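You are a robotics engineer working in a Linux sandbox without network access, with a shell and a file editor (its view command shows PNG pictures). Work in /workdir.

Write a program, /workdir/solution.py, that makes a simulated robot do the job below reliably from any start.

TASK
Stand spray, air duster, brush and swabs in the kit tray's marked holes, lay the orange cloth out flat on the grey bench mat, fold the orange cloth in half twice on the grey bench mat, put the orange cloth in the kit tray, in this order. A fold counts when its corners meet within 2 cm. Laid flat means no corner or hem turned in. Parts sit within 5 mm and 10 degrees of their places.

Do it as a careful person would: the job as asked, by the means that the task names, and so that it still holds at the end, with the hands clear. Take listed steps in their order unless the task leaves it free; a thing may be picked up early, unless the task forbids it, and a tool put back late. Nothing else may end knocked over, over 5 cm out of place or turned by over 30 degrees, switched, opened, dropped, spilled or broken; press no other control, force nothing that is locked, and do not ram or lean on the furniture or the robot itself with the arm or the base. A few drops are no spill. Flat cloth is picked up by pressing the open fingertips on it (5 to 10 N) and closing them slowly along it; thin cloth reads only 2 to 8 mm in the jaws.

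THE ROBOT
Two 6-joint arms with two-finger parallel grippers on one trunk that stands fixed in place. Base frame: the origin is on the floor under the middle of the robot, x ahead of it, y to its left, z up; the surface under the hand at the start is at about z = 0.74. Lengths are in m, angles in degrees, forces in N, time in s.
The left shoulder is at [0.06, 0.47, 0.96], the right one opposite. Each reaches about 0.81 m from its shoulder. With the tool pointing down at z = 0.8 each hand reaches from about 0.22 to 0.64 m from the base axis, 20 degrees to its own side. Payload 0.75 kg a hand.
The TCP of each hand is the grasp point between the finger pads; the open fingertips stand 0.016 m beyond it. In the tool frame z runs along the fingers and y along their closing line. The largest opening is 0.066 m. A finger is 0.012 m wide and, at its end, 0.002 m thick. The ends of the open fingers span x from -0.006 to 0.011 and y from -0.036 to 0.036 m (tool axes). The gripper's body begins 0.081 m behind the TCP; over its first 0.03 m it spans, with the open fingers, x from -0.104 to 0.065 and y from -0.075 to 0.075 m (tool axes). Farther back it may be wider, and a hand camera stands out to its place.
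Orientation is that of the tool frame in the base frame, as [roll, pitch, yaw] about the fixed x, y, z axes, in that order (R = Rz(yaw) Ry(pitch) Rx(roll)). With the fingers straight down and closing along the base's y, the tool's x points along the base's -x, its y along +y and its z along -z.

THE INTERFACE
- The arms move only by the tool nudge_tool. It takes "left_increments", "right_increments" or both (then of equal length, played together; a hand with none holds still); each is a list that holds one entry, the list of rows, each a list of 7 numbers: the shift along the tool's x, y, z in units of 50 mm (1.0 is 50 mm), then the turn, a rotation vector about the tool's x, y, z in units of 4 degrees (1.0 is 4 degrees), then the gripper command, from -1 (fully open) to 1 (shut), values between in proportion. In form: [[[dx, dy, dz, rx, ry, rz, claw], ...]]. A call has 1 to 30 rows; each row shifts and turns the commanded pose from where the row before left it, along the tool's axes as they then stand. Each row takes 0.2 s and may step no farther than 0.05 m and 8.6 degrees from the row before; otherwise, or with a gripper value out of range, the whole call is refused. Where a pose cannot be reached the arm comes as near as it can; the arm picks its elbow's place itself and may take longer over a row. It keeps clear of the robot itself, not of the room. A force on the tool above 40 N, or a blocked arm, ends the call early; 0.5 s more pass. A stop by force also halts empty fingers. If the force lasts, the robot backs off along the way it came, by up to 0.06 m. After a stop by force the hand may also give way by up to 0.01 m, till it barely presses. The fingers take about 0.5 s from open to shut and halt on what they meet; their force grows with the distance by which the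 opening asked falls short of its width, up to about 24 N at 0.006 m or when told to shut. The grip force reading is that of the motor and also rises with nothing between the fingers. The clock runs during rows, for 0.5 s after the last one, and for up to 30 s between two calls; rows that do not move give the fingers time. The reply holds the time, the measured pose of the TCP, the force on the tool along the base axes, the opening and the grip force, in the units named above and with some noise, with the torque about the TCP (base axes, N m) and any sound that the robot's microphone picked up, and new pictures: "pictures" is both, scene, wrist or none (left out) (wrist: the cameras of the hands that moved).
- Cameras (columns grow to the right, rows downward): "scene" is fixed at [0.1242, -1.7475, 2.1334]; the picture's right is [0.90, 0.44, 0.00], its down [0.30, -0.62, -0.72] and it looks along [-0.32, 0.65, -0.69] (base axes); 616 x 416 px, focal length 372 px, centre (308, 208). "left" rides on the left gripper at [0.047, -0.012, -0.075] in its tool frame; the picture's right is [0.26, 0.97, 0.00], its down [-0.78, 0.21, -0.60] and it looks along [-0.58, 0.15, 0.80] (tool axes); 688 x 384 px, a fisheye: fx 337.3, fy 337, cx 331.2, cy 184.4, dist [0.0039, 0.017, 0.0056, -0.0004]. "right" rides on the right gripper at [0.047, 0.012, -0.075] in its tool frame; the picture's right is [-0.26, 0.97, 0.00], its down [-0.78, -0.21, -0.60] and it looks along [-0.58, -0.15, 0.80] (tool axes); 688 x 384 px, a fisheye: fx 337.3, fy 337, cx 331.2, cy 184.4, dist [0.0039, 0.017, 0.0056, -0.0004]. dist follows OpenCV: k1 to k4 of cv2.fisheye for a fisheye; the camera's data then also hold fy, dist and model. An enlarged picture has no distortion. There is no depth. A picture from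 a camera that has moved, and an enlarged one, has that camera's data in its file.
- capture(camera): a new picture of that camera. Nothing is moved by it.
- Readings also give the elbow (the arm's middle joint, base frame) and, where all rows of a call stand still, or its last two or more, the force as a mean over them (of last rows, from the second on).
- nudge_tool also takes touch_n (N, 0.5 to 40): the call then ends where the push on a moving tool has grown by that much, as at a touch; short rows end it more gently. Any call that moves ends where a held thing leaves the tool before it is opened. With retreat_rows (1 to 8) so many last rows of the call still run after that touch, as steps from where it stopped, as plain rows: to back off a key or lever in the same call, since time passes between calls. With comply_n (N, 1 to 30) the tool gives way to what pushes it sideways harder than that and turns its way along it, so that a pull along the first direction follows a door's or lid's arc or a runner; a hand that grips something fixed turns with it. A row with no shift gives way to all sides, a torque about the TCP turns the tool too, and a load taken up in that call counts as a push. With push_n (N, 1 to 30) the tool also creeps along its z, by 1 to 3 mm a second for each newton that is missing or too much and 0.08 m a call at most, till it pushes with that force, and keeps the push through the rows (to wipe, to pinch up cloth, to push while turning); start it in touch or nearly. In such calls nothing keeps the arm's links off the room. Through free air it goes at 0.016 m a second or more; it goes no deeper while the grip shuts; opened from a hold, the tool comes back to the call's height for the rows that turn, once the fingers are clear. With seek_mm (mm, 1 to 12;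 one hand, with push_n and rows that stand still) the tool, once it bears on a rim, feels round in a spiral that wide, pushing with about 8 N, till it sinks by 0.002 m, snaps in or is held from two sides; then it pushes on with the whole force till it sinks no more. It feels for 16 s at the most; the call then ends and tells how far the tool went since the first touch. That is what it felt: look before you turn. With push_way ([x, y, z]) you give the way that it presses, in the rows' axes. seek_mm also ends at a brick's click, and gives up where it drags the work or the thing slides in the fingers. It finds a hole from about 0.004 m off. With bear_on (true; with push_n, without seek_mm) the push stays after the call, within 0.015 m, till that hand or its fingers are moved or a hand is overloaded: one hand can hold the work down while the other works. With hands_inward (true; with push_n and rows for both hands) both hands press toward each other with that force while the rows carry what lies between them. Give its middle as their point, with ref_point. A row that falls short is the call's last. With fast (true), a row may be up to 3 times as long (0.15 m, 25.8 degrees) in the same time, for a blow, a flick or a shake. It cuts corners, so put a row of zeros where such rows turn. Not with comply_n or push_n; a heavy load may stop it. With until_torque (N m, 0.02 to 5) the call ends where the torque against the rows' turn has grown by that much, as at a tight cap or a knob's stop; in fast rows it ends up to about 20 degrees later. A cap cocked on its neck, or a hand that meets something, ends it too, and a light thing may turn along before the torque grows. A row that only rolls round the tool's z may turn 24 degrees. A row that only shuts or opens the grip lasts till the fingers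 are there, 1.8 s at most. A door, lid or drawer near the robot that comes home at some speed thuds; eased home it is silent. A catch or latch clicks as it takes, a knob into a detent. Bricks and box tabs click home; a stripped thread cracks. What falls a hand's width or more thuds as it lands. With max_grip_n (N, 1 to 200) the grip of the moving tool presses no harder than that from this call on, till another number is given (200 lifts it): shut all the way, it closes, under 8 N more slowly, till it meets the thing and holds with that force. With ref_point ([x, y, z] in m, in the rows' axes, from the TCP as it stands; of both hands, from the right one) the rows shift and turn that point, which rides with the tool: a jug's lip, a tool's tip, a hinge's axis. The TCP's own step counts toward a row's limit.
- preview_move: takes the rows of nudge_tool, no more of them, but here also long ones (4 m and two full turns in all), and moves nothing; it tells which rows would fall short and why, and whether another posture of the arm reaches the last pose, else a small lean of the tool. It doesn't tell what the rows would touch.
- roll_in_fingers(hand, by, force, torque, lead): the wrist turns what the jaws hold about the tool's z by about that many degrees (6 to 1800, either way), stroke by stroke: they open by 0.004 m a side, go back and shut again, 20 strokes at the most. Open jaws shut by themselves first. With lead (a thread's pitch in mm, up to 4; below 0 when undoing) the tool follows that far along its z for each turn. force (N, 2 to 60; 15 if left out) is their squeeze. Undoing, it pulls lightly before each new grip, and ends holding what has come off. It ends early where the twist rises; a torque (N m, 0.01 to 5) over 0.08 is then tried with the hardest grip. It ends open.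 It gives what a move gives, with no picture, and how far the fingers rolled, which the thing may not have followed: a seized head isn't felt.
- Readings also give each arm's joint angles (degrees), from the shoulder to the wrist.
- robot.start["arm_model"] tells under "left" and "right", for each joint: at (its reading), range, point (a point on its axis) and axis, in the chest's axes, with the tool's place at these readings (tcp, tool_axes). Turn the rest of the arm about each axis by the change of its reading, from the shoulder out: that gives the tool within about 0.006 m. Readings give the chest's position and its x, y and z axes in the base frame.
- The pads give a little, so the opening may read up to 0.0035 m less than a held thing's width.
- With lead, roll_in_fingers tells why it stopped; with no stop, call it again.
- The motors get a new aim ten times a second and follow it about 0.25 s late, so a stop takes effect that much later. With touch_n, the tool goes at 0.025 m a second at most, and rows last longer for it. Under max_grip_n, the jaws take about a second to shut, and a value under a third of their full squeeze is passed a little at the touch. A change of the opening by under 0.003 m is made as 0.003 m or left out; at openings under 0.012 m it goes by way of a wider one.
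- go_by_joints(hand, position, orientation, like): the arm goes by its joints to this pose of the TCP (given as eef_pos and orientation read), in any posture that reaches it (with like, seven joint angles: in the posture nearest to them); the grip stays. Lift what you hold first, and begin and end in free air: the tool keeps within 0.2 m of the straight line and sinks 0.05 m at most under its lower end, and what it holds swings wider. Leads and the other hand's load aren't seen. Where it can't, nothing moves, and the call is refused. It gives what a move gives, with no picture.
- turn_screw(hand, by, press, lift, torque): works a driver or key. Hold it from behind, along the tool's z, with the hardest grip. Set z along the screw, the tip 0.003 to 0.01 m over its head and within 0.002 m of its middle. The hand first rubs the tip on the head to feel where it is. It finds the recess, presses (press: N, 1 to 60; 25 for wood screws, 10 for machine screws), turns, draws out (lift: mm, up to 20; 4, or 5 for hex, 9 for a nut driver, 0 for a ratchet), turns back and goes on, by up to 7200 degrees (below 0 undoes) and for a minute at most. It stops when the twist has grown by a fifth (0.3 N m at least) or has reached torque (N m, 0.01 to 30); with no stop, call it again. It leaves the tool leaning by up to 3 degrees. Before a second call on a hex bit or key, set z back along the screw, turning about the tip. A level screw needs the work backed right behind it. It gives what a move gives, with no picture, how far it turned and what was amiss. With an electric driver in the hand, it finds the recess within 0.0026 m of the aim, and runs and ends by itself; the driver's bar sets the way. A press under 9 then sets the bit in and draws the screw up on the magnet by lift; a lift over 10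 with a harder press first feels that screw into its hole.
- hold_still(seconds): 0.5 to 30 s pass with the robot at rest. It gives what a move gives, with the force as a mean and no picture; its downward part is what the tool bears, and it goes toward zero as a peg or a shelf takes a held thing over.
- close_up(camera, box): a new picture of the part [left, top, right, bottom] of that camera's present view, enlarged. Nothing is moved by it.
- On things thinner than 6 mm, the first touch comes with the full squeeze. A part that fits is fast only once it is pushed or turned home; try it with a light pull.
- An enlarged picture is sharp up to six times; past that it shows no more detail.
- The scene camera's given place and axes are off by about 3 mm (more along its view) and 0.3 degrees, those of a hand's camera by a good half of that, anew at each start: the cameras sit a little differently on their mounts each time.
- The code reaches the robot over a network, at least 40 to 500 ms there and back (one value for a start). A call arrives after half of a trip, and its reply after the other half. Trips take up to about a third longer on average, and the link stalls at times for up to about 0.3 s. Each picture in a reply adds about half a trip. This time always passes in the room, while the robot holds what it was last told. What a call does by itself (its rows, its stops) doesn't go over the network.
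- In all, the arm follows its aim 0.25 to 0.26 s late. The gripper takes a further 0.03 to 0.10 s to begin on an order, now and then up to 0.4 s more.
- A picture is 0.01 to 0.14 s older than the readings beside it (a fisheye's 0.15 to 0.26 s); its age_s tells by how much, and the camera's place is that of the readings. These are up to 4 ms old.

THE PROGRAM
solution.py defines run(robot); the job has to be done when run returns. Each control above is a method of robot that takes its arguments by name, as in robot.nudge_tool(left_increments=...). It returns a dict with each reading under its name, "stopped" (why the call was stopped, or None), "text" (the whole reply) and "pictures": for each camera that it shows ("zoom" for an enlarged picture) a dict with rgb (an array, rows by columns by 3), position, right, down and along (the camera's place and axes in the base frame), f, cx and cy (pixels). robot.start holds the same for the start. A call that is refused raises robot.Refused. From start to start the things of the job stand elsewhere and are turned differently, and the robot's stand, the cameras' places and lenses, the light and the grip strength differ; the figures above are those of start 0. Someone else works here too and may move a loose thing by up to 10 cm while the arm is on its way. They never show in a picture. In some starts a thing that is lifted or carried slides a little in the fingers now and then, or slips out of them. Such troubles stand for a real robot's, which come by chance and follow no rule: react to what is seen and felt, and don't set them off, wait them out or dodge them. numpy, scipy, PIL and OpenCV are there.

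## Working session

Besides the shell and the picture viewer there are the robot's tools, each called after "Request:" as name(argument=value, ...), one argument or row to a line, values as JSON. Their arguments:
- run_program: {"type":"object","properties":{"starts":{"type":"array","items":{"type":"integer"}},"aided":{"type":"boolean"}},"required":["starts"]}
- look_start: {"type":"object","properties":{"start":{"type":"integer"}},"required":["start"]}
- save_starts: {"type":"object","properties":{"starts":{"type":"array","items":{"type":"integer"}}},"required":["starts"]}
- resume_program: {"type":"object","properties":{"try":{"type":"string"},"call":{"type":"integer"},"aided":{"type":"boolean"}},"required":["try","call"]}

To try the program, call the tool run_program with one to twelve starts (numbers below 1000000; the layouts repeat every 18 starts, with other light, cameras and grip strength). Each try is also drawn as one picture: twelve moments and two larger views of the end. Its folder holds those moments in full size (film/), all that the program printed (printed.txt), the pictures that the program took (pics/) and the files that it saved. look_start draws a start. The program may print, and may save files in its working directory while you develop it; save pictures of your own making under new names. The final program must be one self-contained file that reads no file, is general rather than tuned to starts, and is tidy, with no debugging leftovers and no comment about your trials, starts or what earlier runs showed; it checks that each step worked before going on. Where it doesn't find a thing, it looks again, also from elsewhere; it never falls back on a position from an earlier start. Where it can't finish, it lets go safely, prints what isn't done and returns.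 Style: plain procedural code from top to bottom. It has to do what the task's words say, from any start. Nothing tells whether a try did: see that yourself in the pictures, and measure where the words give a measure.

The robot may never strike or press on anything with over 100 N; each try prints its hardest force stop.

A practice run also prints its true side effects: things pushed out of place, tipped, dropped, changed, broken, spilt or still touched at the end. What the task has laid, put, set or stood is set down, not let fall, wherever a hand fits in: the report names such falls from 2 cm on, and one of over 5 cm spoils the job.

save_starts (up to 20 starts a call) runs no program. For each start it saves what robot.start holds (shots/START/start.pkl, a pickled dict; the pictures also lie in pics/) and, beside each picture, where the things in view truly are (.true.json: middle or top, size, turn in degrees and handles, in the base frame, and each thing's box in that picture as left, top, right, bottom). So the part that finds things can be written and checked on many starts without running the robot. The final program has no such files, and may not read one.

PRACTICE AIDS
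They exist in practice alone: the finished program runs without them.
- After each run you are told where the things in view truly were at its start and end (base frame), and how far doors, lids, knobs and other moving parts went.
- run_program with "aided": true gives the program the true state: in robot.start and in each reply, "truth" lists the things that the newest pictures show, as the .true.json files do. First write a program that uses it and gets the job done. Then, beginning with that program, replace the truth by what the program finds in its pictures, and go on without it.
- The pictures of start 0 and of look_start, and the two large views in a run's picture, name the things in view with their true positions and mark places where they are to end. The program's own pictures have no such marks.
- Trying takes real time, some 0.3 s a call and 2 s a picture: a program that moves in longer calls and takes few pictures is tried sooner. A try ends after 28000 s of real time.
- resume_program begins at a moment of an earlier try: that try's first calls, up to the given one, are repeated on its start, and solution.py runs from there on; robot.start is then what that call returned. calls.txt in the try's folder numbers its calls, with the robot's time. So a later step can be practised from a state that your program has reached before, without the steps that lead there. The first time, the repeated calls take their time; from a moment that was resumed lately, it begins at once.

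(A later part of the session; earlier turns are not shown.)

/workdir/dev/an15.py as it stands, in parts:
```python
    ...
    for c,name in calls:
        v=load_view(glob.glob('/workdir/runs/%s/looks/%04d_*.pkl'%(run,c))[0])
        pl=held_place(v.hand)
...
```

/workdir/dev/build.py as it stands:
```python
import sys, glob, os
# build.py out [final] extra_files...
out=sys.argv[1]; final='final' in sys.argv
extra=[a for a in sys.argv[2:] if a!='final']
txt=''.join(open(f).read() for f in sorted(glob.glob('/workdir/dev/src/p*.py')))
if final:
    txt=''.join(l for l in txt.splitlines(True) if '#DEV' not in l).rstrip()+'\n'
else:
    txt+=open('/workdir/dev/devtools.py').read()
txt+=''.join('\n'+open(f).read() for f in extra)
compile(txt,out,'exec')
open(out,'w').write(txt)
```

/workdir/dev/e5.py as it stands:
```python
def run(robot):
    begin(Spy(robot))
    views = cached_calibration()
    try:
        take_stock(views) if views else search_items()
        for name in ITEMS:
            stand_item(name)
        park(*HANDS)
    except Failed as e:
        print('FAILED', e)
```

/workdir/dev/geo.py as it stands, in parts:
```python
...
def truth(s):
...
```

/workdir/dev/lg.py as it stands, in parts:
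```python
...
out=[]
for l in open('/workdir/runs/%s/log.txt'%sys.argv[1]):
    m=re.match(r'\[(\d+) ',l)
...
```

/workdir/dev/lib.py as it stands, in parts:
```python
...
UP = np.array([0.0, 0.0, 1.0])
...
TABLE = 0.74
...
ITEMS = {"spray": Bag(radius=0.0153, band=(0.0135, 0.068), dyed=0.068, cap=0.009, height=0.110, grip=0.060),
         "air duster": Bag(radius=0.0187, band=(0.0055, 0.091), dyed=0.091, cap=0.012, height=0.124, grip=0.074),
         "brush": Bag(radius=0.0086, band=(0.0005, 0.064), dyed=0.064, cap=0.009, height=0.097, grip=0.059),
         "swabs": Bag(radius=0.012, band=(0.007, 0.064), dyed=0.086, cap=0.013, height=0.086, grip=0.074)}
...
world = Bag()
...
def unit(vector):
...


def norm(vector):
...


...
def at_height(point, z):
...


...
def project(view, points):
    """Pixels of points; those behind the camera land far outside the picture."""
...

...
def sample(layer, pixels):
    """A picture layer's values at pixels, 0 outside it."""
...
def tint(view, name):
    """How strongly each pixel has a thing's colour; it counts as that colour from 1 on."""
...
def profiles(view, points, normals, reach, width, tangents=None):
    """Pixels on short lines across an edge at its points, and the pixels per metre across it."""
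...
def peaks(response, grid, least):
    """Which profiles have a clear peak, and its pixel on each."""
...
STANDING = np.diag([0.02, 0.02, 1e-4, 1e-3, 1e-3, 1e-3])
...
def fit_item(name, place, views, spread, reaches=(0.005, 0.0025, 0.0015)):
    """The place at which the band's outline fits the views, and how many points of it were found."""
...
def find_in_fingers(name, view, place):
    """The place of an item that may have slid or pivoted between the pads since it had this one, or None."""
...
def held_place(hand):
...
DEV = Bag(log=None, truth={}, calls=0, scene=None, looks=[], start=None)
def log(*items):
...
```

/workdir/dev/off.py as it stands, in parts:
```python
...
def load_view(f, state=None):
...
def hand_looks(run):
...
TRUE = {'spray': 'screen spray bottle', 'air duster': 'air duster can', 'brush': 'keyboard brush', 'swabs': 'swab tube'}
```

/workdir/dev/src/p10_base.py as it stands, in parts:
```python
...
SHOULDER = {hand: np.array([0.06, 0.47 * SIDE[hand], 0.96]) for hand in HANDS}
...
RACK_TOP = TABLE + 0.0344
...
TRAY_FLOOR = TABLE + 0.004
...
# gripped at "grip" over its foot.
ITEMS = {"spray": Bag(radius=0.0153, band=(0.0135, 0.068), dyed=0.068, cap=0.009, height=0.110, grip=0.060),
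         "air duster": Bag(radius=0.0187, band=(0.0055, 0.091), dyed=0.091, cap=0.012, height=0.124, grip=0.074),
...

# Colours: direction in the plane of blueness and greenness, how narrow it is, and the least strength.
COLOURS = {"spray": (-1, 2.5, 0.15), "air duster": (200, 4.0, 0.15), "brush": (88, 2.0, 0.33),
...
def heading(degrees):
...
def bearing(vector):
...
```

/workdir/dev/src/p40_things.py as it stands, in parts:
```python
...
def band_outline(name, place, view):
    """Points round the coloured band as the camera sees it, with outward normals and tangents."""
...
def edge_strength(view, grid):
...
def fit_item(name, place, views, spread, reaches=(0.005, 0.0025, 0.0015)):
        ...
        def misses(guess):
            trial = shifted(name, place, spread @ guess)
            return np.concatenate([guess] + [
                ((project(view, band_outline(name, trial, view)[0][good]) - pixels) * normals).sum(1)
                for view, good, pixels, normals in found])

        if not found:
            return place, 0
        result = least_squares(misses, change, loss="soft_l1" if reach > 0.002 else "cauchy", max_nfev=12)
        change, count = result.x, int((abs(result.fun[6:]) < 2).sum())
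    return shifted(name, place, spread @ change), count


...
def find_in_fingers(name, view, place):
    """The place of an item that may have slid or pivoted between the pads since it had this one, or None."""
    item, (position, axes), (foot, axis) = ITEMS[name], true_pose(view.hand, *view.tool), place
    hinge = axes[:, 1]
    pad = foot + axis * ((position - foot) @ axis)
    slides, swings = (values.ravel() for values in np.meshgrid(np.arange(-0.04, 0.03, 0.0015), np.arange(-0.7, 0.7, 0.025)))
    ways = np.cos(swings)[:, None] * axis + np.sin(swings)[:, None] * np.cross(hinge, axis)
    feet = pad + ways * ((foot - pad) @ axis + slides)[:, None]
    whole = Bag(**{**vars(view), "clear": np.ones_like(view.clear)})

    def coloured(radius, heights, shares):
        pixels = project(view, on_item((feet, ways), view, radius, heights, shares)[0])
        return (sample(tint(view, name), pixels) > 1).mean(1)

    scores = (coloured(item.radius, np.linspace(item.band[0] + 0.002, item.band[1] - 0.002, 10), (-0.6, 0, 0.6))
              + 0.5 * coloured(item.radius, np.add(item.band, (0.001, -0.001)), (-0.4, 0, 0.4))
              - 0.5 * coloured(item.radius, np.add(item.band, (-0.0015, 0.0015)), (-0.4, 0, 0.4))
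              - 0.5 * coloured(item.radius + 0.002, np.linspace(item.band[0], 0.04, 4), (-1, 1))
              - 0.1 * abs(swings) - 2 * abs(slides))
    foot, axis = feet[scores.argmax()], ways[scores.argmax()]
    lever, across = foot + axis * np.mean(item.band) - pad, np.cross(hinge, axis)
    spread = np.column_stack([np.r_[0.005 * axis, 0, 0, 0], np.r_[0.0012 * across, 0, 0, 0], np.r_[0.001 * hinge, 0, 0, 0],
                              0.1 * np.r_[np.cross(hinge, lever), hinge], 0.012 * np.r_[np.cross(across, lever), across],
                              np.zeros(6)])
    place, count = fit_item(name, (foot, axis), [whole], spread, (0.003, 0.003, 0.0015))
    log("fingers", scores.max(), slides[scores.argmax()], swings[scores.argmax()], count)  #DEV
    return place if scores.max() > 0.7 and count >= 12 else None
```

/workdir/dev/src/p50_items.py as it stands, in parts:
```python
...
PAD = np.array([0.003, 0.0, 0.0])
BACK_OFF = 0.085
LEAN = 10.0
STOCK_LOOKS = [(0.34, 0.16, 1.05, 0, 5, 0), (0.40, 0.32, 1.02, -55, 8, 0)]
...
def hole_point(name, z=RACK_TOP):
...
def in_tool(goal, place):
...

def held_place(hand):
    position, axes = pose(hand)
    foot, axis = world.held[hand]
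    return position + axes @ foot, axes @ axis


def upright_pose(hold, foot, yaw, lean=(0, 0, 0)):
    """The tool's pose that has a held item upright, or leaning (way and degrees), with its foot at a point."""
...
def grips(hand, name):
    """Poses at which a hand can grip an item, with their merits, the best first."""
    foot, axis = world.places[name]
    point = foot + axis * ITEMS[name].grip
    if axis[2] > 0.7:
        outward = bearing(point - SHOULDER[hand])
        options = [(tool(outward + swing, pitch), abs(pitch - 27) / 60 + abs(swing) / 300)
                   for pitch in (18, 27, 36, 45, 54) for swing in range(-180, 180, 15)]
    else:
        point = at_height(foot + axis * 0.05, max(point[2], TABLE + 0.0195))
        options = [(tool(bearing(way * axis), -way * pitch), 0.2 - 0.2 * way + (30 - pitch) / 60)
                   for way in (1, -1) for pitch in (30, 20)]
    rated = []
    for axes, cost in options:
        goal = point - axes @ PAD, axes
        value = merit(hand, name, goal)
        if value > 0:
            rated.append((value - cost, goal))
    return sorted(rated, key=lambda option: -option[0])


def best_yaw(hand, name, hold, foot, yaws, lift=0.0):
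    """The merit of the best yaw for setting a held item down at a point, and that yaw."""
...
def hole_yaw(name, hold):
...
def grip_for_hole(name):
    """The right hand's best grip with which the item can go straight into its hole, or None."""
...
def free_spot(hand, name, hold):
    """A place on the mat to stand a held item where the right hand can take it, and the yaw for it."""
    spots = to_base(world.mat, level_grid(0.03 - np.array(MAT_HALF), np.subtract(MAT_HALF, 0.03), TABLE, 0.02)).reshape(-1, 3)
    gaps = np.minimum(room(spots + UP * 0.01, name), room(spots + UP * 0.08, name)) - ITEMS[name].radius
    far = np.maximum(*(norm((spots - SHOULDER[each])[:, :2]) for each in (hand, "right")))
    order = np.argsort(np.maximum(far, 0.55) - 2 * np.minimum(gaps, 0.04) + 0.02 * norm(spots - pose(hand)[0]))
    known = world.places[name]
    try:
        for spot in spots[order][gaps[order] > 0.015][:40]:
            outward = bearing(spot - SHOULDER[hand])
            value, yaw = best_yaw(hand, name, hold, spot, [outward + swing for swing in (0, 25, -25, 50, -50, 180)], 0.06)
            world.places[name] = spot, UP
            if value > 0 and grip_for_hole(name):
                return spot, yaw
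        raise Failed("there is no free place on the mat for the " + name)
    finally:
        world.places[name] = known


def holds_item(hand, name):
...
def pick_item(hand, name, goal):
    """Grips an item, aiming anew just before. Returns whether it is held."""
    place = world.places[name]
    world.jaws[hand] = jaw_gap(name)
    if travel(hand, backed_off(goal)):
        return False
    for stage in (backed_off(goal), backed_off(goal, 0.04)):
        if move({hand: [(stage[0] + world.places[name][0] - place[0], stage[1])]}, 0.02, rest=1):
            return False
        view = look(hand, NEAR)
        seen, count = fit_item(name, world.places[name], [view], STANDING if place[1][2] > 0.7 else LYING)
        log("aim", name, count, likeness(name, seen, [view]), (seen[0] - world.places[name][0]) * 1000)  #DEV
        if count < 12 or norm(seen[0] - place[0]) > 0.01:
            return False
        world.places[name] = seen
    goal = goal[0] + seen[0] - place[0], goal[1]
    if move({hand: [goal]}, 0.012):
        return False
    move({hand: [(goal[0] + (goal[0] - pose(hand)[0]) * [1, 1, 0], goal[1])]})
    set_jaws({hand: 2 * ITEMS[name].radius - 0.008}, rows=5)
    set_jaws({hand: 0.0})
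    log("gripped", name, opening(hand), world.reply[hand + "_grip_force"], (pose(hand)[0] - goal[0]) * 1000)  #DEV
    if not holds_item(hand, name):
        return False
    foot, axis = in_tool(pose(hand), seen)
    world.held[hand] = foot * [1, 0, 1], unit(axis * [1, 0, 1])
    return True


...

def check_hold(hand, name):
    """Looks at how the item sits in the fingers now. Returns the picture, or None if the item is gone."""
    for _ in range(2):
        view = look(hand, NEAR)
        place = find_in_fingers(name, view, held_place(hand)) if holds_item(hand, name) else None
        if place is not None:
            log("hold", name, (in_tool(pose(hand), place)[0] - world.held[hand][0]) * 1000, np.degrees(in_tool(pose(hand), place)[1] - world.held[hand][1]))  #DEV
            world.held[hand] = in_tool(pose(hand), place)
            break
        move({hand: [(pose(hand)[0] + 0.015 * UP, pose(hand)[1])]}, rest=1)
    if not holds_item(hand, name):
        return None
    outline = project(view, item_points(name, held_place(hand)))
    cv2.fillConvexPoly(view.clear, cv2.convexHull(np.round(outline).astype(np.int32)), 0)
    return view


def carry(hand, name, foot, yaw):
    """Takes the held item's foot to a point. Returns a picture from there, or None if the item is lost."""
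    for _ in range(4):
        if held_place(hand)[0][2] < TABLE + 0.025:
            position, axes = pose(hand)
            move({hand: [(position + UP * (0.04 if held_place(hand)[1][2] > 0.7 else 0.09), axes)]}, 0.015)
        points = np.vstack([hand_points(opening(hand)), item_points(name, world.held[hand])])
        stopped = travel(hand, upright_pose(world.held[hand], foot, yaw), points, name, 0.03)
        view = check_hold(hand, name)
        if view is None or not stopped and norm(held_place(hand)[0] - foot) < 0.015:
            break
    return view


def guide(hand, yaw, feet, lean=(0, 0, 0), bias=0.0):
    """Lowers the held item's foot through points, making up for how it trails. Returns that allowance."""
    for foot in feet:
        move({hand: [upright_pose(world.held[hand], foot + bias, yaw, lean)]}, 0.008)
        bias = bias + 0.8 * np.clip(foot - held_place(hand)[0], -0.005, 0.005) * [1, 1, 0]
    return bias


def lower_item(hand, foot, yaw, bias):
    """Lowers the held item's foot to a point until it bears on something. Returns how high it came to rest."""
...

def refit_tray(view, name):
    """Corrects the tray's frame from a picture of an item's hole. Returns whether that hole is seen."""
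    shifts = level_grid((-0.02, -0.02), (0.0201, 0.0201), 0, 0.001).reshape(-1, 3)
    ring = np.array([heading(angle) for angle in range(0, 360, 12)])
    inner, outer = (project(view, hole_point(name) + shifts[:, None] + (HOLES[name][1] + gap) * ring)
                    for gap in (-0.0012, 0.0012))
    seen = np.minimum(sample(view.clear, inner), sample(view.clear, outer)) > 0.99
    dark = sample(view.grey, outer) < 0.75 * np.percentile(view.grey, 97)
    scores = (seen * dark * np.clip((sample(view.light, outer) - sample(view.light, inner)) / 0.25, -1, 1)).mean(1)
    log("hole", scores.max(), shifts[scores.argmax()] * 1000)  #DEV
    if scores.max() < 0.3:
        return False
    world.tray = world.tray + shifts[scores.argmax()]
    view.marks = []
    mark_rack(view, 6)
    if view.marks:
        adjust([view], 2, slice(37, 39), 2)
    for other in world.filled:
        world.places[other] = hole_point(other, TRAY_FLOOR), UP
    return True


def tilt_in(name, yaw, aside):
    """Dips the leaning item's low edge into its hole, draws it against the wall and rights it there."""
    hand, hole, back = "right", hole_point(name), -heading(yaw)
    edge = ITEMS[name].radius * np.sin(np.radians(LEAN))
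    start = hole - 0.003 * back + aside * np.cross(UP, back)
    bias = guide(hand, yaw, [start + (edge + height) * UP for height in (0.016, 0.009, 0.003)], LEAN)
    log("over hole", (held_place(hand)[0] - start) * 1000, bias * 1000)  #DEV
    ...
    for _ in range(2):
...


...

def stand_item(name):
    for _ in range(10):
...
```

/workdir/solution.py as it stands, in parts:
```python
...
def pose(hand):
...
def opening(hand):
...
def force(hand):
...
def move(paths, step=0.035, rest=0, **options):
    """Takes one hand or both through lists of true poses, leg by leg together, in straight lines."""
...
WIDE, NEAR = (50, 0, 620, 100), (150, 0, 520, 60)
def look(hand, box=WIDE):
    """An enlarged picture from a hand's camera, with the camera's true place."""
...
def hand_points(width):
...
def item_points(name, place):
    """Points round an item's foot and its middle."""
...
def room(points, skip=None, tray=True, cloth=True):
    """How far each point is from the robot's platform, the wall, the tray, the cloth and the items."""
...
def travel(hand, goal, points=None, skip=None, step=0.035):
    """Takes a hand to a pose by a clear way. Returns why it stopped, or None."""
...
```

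```bash
cd /workdir; cat > dev/an17.py <<'E'
from off import *
import glob, pickle, sys
lib.log=lambda *a: None
for s,name in ((1,'spray'),(2,'air duster'),(4,'swabs'),(9,'brush')):
    for f in hand_looks('013_start%d'%s)[4:12]:
        v=load_view(f); t=DEV.truth[TRUE[name]]; tr=DEV.truth['kit tray']
        if not world.held:
            pl=world.places[name]; p2,n=fit_item(name,pl,[v],STANDING); print(name,v.name,'standing',(p2[0]+p2[1]*ITEMS[name].height/2-t['centre']).round(4)*1000,n); continue
        pl=held_place(v.hand); p2=find_in_fingers(name,v,pl)
        mid=lambda p:((p[0]+p[1]*ITEMS[name].height/2-t['centre'])*1000).round(1)
        print(name,v.name,'prior',mid(pl),'fit',mid(p2),'tilt',t.get('tilt'),np.degrees(np.arccos(p2[1][2])).round(1),'tray',((world.tray[:2]-tr['centre'][:2])*1000).round(1), t['size'])
E
python3 dev/an17.py
```

```text
spray 0010_right standing [-0.2  0.5  0. ] 32
spray 0012_right standing [-0.1  0.1  0.1] 28
spray 0019_right prior [1.6 1.  1.5] fit [0.7 1.1 1.2] tilt 1 1.0 tray [2.  1.7] [0.031, 0.031, 0.11]
spray 0034_right prior [1.1 1.5 1.2] fit [0.8 1.4 1.5] tilt 1 1.5 tray [4.3 3.8] [0.031, 0.031, 0.11]
spray 0049_right prior [0.8 1.  1.4] fit [1.  0.9 1.3] tilt 1 1.2 tray [3.7 4.6] [0.031, 0.031, 0.11]
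spray 0064_right prior [1.6 0.9 0.7] fit [1.7 0.6 1. ] tilt 1 1.2 tray [2.3 6.2] [0.031, 0.031, 0.11]
spray 0080_right prior [1.8 0.9 1.5] fit [1.7 1.3 1.4] tilt 2 1.5 tray [-1.  7.] [0.031, 0.031, 0.11]
spray 0095_right prior [1.  1.4 1.6] fit [0.9 1.6 1.1] tilt 1 1.5 tray [-0.5  8.3] [0.031, 0.031, 0.11]
air duster 0010_right standing [ 3.8 -3.   0. ] 37
air duster 0012_right standing [ 3.4 -3.1 -0. ] 38
air duster 0019_right prior [-0. -5.  1.] fit [-1.  -4.9  1.7] tilt 1 1.7 tray [-0.6 -2.3] [0.038, 0.038, 0.124]
air duster 0034_right prior [-0.6 -5.   2.3] fit [-0.7 -4.6  2.2] tilt 8 9.0 tray [ 0.2 -3.6] [0.038, 0.038, 0.124]
air duster 0050_right prior [-0.4 -4.9  2.1] fit [-0.5 -5.   2.5] tilt 1 1.0 tray [ 4.  -2.7] [0.038, 0.038, 0.124]
air duster 0065_right prior [-0.4 -4.4  2.5] fit [-0.3 -4.4  2.2] tilt 2 1.3 tray [ 3.9 -1.8] [0.038, 0.038, 0.124]
air duster 0079_right prior [-0.5 -4.3  1.7] fit [-0.7 -4.6  2. ] tilt 2 1.3 tray [-1.4 -2.2] [0.038, 0.038, 0.124]
air duster 0095_right prior [-1.3 -5.3  2.6] fit [-1.  -5.1  2.6] tilt 2 1.3 tray [ 3.4 -1. ] [0.038, 0.038, 0.124]
swabs 0010_right standing [ 4.4 -4.3  0. ] 33
swabs 0012_right standing [ 3.1 -5.6  3.3] 36
swabs 0019_right prior [ 0.4 -8.2  3.9] fit [ 0.8 -7.4  5.7] tilt 3 4.9 tray [ 2.1 -3.8] [0.026, 0.026, 0.086]
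swabs 0029_right prior [  1.1 -11.3   5.2] fit [ 0.8 -8.2  6.2] tilt 6 7.7 tray [ 3.4 -4.7] [0.026, 0.026, 0.086]Traceback (most recent call last):
  File "/workdir/dev/an17.py", line 11, in <module>
    print(name,v.name,'prior',mid(pl),'fit',mid(p2),'tilt',t.get('tilt'),np.degrees(np.arccos(p2[1][2])).round(1),'tray',((world.tray[:2]-tr['centre'][:2])*1000).round(1), t['size'])
                                            ~~~^^^^
  File "/workdir/dev/an17.py", line 10, in <lambda>
    mid=lambda p:((p[0]+p[1]*ITEMS[name].height/2-t['centre'])*1000).round(1)
                   ~^^^
TypeError: 'NoneType' object is not subscriptable
```

```bash
cd /workdir; python3 - <<'E'
p='/workdir/dev/src/p40_things.py'
s=open(p).read()
s=s.replace("""            return np.concatenate([guess] + [
                ((project(view, band_outline(name, trial, view)[0][good]) - pixels) * normals).sum(1)
                for view, good, pixels, normals in found])
""","""            off = np.concatenate([((project(view, band_outline(name, trial, view)[0][good]) - pixels) * normals).sum(1)
                                  for view, good, pixels, normals in found]) / (600 * reach)
            return np.r_[guess, np.sign(off) * np.sqrt(np.log1p(off ** 2))]
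""")
s=s.replace("""        result = least_squares(misses, change, loss="soft_l1" if reach > 0.002 else "cauchy", max_nfev=12)
        change, count = result.x, int((abs(result.fun[6:]) < 2).sum())""","""        result = least_squares(misses, change, max_nfev=12)
        change, count = result.x, int((abs(result.fun[6:]) < 1.4).sum())""")
open(p,'w').write(s)
E
cat > dev/an18.py <<'E'
from off import *
import re
lib.log=lambda *a: None
res={n:[] for n in ITEMS}
for run in sorted(glob.glob('/workdir/runs/01[023]_start*')):
    run=run.split('/')[-1]
    for l in open('/workdir/runs/%s/log.txt'%run):
        m=re.match(r'\[(\d+) \d+\] aim (spray|air duster|brush|swabs) (\d+)',l)
        if not m or int(m.group(3))<20: continue
        name=m.group(2); v=load_view(glob.glob('/workdir/runs/%s/looks/%04d_*'%(run,int(m.group(1))))[0])
        if DEV.truth[TRUE[name]].get('tilt',0)>2: continue
        pl=(at_height(world.places[name][0],TABLE),UP); it=ITEMS[name]
        pl,n=fit_item(name,pl,[v],STANDING)
        pts,nor,tan=band_outline(name,pl,v); scale=v.f/norm(pts.mean(0)-v.position)
        grid,sc=profiles(v,pts,nor,round(0.003*scale),1,tan)
        colour=np.maximum(sample(tint(v,name),grid).mean(2),0)
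        outer=(colour[:,:12].max(1)>0.7)[:,None]&(np.roll(colour,-6,1)+np.roll(colour,-10,1)<1.6)
        good,px=peaks(edge_strength(v,grid)*gaussian_filter1d(outer*1.0,1.5),grid,0.04)
        good&=sample(v.clear,px)>0.99
        off=((px-project(v,pts))*unit(grid[:,-1,1]-grid[:,0,1])).sum(1)/sc*1000; off[~good]=np.nan
        import warnings; warnings.simplefilter('ignore')
        r=[np.nanmedian(off[:14]),np.nanmedian(off[14:28]),np.nanmedian(off[28::2]),np.nanmedian(off[29::2])]
        res[name].append(r+[n])
for n,r in res.items():
    r=np.array(r); print(n,len(r),'outward mm: side side bottom top',np.nanmedian(r,0).round(2),np.nanstd(r,0).round(2))
    print((r[:,2]+r[:,3]).round(1)); print(r[:,3].round(1))
E
python3 dev/an18.py
```

```text
spray 24 outward mm: side side bottom top [ 0.    0.04  0.1   0.95 32.  ] [0.21 0.09 0.38 0.47 3.35]
[0.7 0.4 1.  nan 1.2 1.4 1.1 1.1 0.7 0.3 1.7 nan 1.2 1.3 1.3 1.4 1.1 1.1 1.2 1.3 1.  1.1 0.7 0.3]
[ 0.6  0.3  0.  -0.1  0.9  1.2  1.   1.1  0.5  0.2  0.   0.   0.9  1.3  1.   1.3  1.   1.2  1.1  1.4  1.   1.2  0.6  0.2]
air duster 21 outward mm: side side bottom top [ 0.27  0.12 -0.03  0.22 35.  ] [0.5  0.25 0.25 0.63 7.31]
[-0.7 -1.1 -0.6 -0.9  nan  0.4  0.6  1.2  1.4  0.3  0.3 -0.8 -0.9  0.3  0.5  1.2  1.1  0.4  0.1 -0.5 -0.6]
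[-0.5 -1.1 -0.1 -0.1  0.1  0.4  0.7  1.2  1.4  0.2  0.2 -0.2 -0.8  0.2  0.6  1.2  1.1  0.3  0.1 -0.  -0.1]
brush 16 outward mm: side side bottom top [ 0.17  0.19  0.07  0.86 36.5 ] [0.04 0.06 0.09 0.56 2.59]
[ 1.6  1.3  1.1  0.6  1.8  1.6  0.5 -0.2  1.7  1.4  1.1  0.8  0.5  0.1  1.   0.9]
[ 1.6  1.3  1.   0.5  1.7  1.6  0.3 -0.1  1.6  1.4  0.9  0.7  0.4  0.1  0.8  0.9]
swabs 16 outward mm: side side bottom top [ 0.32  0.22  0.13  0.83 25.  ] [0.3  0.5  0.09 0.43 5.24]
[1.5 1.9 0.8 0.9 1.5 1.7 0.8 0.7 1.5 1.6 0.8 1.  0.7 0.9 0.7 0.8]
[1.5 1.7 0.5 0.8 1.3 1.6 0.5 0.6 1.3 1.5 0.5 0.8 0.6 0.8 0.6 0.8]
```

```bash
cd /workdir
python3 - <<'E'
p='/workdir/dev/src/p10_base.py'
s=open(p).read()
a=s.index('ITEMS = {'); b=s.index('# Colours')
s=s[:a]+'''ITEMS = {"spray": Bag(radius=0.0153, band=(0.0135, 0.0689), dyed=0.068, cap=0.009, height=0.110, grip=0.060),
         "air duster": Bag(radius=0.0188, band=(0.0055, 0.0912), dyed=0.091, cap=0.012, height=0.124, grip=0.074),
         "brush": Bag(radius=0.0088, band=(0.0005, 0.0649), dyed=0.064, cap=0.009, height=0.097, grip=0.059),
         "swabs": Bag(radius=0.0122, band=(0.007, 0.0649), dyed=0.086, cap=0.013, height=0.086, grip=0.074)}

'''+s[b:]
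open(p,'w').write(s)

p='/workdir/dev/src/p40_things.py'
s=open(p).read()
s=s.replace("np.r_[0.0012 * across, 0, 0, 0]","np.r_[0.001 * across, 0, 0, 0]").replace("return place if scores.max() > 0.7 and count >= 12 else None","return place if scores.max() > 1.05 and count >= 14 else None")
open(p,'w').write(s)

p='/workdir/dev/src/p50_items.py'
s=open(p).read()
a=s.index("def check_hold"); b=s.index("def refit_tray")
s=s[:a]+'''def check_hold(hand, name):
    """Looks at how the item sits in the fingers now. Returns the picture, or None if the item is gone."""
    for _ in range(3):
        if not holds_item(hand, name):
            return None
        view = look(hand, NEAR)
        place = find_in_fingers(name, view, in_base(pose(hand), world.grasp))
        if place is not None:
            log("hold", name, (in_tool(pose(hand), place)[0] - world.held[hand][0]) * 1000, np.degrees(in_tool(pose(hand), place)[1] - world.held[hand][1]))  #DEV
            world.held[hand] = in_tool(pose(hand), place)
            break
        move({hand: [(pose(hand)[0] + 0.02 * UP, pose(hand)[1])]}, rest=1)
    outline = project(view, item_points(name, held_place(hand)))
    cv2.fillConvexPoly(view.clear, cv2.convexHull(np.round(outline).astype(np.int32)), 0)
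    return view


def carry(hand, name, foot, yaw):
    """Takes the held item's foot to a point. Returns a picture from there, or None if that fails."""
    if held_place(hand)[0][2] < TABLE + 0.025:
        position, axes = pose(hand)
        move({hand: [(position + UP * (0.04 if held_place(hand)[1][2] > 0.7 else 0.09), axes)]}, 0.015, rest=1)
        if check_hold(hand, name) is None:
            return None
    for _ in range(4):
        points = np.vstack([hand_points(opening(hand)), item_points(name, world.held[hand])])
        stopped = travel(hand, upright_pose(world.held[hand], foot, yaw), points, name, 0.03)
        view = check_hold(hand, name)
        if view is None or not stopped and norm(held_place(hand)[0] - foot) < 0.018:
            return view
    return None


def guide(hand, yaw, foot, lean=(0, 0, 0)):
    """Brings the held item's foot down to a point, making up for how it trails. Returns the point to aim at."""
    aim = foot
    for height in (0.012, 0.005, 0.0):
        move({hand: [upright_pose(world.held[hand], aim + height * UP, yaw, lean)]}, 0.008)
        aim = aim + 0.8 * np.clip(foot - held_place(hand)[0], -0.005, 0.005) * [1, 1, 0]
    return aim


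def lower(hand, yaw, aim, floor, limit, lean=(0, 0, 0)):
    """Lowers the held item in small steps until its foot is down at the floor or the upward force is at the limit."""
    for _ in range(20):
        if force(hand)[2] > limit or held_place(hand)[0][2] < floor:
            break
        aim = aim - 0.0015 * UP
        move({hand: [upright_pose(world.held[hand], aim, yaw, lean)]})
    log("lowered", held_place(hand)[0] * 1000, (held_place(hand)[0] - aim) * 1000, force(hand), limit)  #DEV
    return aim


def stand_on_mat(hand, name):
    """Sets the held item down where the right hand can take it."""
    for _ in range(3):
        spot, yaw = free_spot(hand, name, world.held[hand])
        log("spot", spot, yaw)  #DEV
        if carry(hand, name, spot + 0.035 * UP, yaw) is not None:
            aim = guide(hand, yaw, spot + 0.006 * UP)
            lower(hand, yaw, aim, TABLE - 0.008, force(hand)[2] + 3)
            world.places[name] = at_height(held_place(hand)[0], TABLE), UP
            return True
        if not holds_item(hand, name):
            break
    return False


'''+s[b:]
a=s.index("def tilt_in"); b=s.index("def stand_item")
s=s[:a]+'''def enter_hole(name, yaw, camera, side):
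    """Lowers the item into its hole: straight, or leaning to a side, its low edge first. Returns whether it went in."""
    hand, way = "right", side * heading(yaw + 90)
    lean = LEAN * way
    edge = ITEMS[name].radius * np.sin(np.radians(norm(lean)))
    aim = guide(hand, yaw, hole_point(name, RACK_TOP + edge + 0.004) - 0.0025 * way, lean)
    free = min(force(hand)[2], 1.0)
    if side:
        aim = lower(hand, yaw, aim, RACK_TOP - edge - 0.001, free + 2, lean) + 0.0035 * way - 0.003 * UP
        move({hand: [upright_pose(world.held[hand], aim + 0.003 * way + 0.002 * UP, yaw, lean),
                     upright_pose(world.held[hand], aim, yaw)]}, 0.002)
        aim = aim - 0.001 * way
    aim = lower(hand, yaw, aim, RACK_TOP - 0.008, free + (5 if side else 3))
    foot = held_place(hand)[0]
    if foot[2] < RACK_TOP - 0.008 and force(hand)[2] < free + 5:
        aim = aim + (TRAY_FLOOR + 0.006 - foot[2]) * UP
        move({hand: [upright_pose(world.held[hand], aim, yaw)]}, 0.004)
        lower(hand, yaw, aim, TRAY_FLOOR - 0.006, free + 5)
        if held_place(hand)[0][2] < TRAY_FLOOR + 0.008:
            return True
    elif not side and abs(foot[2] - RACK_TOP) < 0.008:
        # The foot rests on the rack, which tells how far from the camera it is.
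        world.held[hand] = in_tool(pose(hand), (foot + (foot - camera) * (RACK_TOP - foot[2]) / (foot - camera)[2],
                                                held_place(hand)[1]))
    move({hand: [upright_pose(world.held[hand], at_height(held_place(hand)[0], RACK_TOP + 0.03), yaw)]}, 0.008)
    return False


def stand_in_hole(name):
    """Puts the item that the right hand holds into its hole. Returns whether it went in."""
    hand = "right"
    for sides in ((0, 0, 1), (0, -1), (0, 1)):
        value, yaw = hole_yaw(name, world.held[hand])
        view = carry(hand, name, hole_point(name) + 0.035 * UP, yaw) if value > 0 else None
        if view is None or hole_yaw(name, world.held[hand])[0] < 0:
            return False
        if not refit_tray(view, name):
            continue
        camera = hole_point(name) + view.position - held_place(hand)[0]
        if any(enter_hole(name, yaw, camera, side) for side in sides):
            world.places[name] = hole_point(name, TRAY_FLOOR), UP
            return True
    return False


'''+s[b:]
s=s.replace('''def held_place(hand):
    position, axes = pose(hand)
    foot, axis = world.held[hand]
    return position + axes @ foot, axes @ axis
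''','''def in_base(goal, hold):
    return goal[0] + goal[1] @ hold[0], goal[1] @ hold[1]


def held_place(hand):
    return in_base(pose(hand), world.held[hand])
''')
s=s.replace("world.held[hand] = foot * [1, 0, 1], unit(axis * [1, 0, 1])","world.held[hand] = world.grasp = foot * [1, 0, 1], unit(axis * [1, 0, 1])")
s=s.replace("LEAN = 10.0","LEAN = 6.0")
# neighbours that hide the item from the camera
s=s.replace("""        if value > 0:
            rated.append((value - cost, goal))""","""        if value > 0:
            sight = np.linspace(goal[0] + axes @ CAMERA, foot + 0.015 * axis, 12)
            rated.append((value - cost - 0.4 * (room(sight, name, cloth=False).min() < 0.008), goal))""")
s=s.replace("BACK_OFF = 0.085\n","CAMERA = np.array([0.047, 0.0, -0.075])\nBACK_OFF = 0.085\n")
# fallback spot
s=s.replace("""        for spot in spots[order][gaps[order] > 0.015][:40]:
            outward = bearing(spot - SHOULDER[hand])
            value, yaw = best_yaw(hand, name, hold, spot, [outward + swing for swing in (0, 25, -25, 50, -50, 180)], 0.06)
            world.places[name] = spot, UP
            if value > 0 and grip_for_hole(name):
                return spot, yaw
        raise""","""        for handy, spot in product((True, False), spots[order][gaps[order] > 0.015][:60]):
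            outward = bearing(spot - SHOULDER[hand])
            value, yaw = best_yaw(hand, name, hold, spot, [outward + swing for swing in (0, 30, -30, 60, -60, 120, -120, 180)], 0.06)
            world.places[name] = spot, UP
            if value > 0 and (not handy or grip_for_hole(name)):
                return spot, yaw
        raise""")
open(p,'w').write(s)
E
sed -i 's/        pl=held_place(v.hand); p2=find_in_fingers(name,v,pl)/        pl=held_place(v.hand); p2=find_in_fingers(name,v,pl) or pl/' dev/an17.py; python3 dev/an17.py | tail -16; python3 dev/build.py solution.py dev/e5.py
```

```text
swabs 0010_right standing [ 4.4 -4.2  0. ] 36
swabs 0012_right standing [ 4.5 -3.7  0.1] 37
swabs 0019_right prior [ 0.4 -8.2  3.9] fit [ 1.3 -6.2  4.1] tilt 3 4.9 tray [ 2.1 -3.8] [0.026, 0.026, 0.086]
swabs 0029_right prior [  1.1 -11.3   5.2] fit [ 1.3 -7.1  4.6] tilt 6 7.7 tray [ 3.4 -4.7] [0.026, 0.026, 0.086]
swabs 0042_right prior [-0.5 -7.1  6.2] fit [ 0.2 -9.2 29.2] tilt 1 17.2 tray [ 4.5 -5.3] [0.026, 0.026, 0.086]
swabs 0044_right prior [-0.8 -7.3  5.9] fit [ 0.4 -9.6 29.2] tilt 0 14.9 tray [ 4.5 -5.3] [0.026, 0.026, 0.086]
swabs 0046_right prior [ -2.9 -18.9  25. ] fit [ 0.7 -7.4  2.7] tilt 21 22.0 tray [ 4.5 -5.3] [0.026, 0.026, 0.086]
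swabs 0048_right prior [ 1.6 -6.5  5.3] fit [ 1.6 -7.   5.3] tilt 2 1.5 tray [ 4.5 -5.3] [0.026, 0.026, 0.086]
brush 0010_right standing [1.6 1.3 0.5] 40
brush 0012_right standing [1.6 1.2 0.6] 40
brush 0019_right prior [2.5 0.4 2.2] fit [2.2 0.5 1.1] tilt 1 1.4 tray [2.3 0.1] [0.019, 0.019, 0.097]
brush 0030_right prior [ 1.  -1.5  3.5] fit [ 1.4 -0.9  3.2] tilt 7 8.3 tray [1.3 0.3] [0.019, 0.019, 0.097]
brush 0044_right prior [ 0.8 -1.   5.6] fit [1.2 0.1 3.1] tilt 3 1.9 tray [ 1.8 -0.1] [0.019, 0.019, 0.097]
brush 0056_right prior [ 0.7 -1.5  4.6] fit [ 1.3 -0.6  3.1] tilt 2 1.3 tray [ 6.7 -0.2] [0.019, 0.019, 0.097]
brush 0069_right prior [ 1.1 -1.6  5. ] fit [ 1.4 -0.7  3.3] tilt 4 2.9 tray [ 2.4 -0.4] [0.019, 0.019, 0.097]
brush 0087_right prior [ 0.5 -2.4  4.9] fit [ 1.1 -0.9  2.6] tilt 2 1.9 tray [ 6.  -2.1] [0.019, 0.019, 0.097]
```

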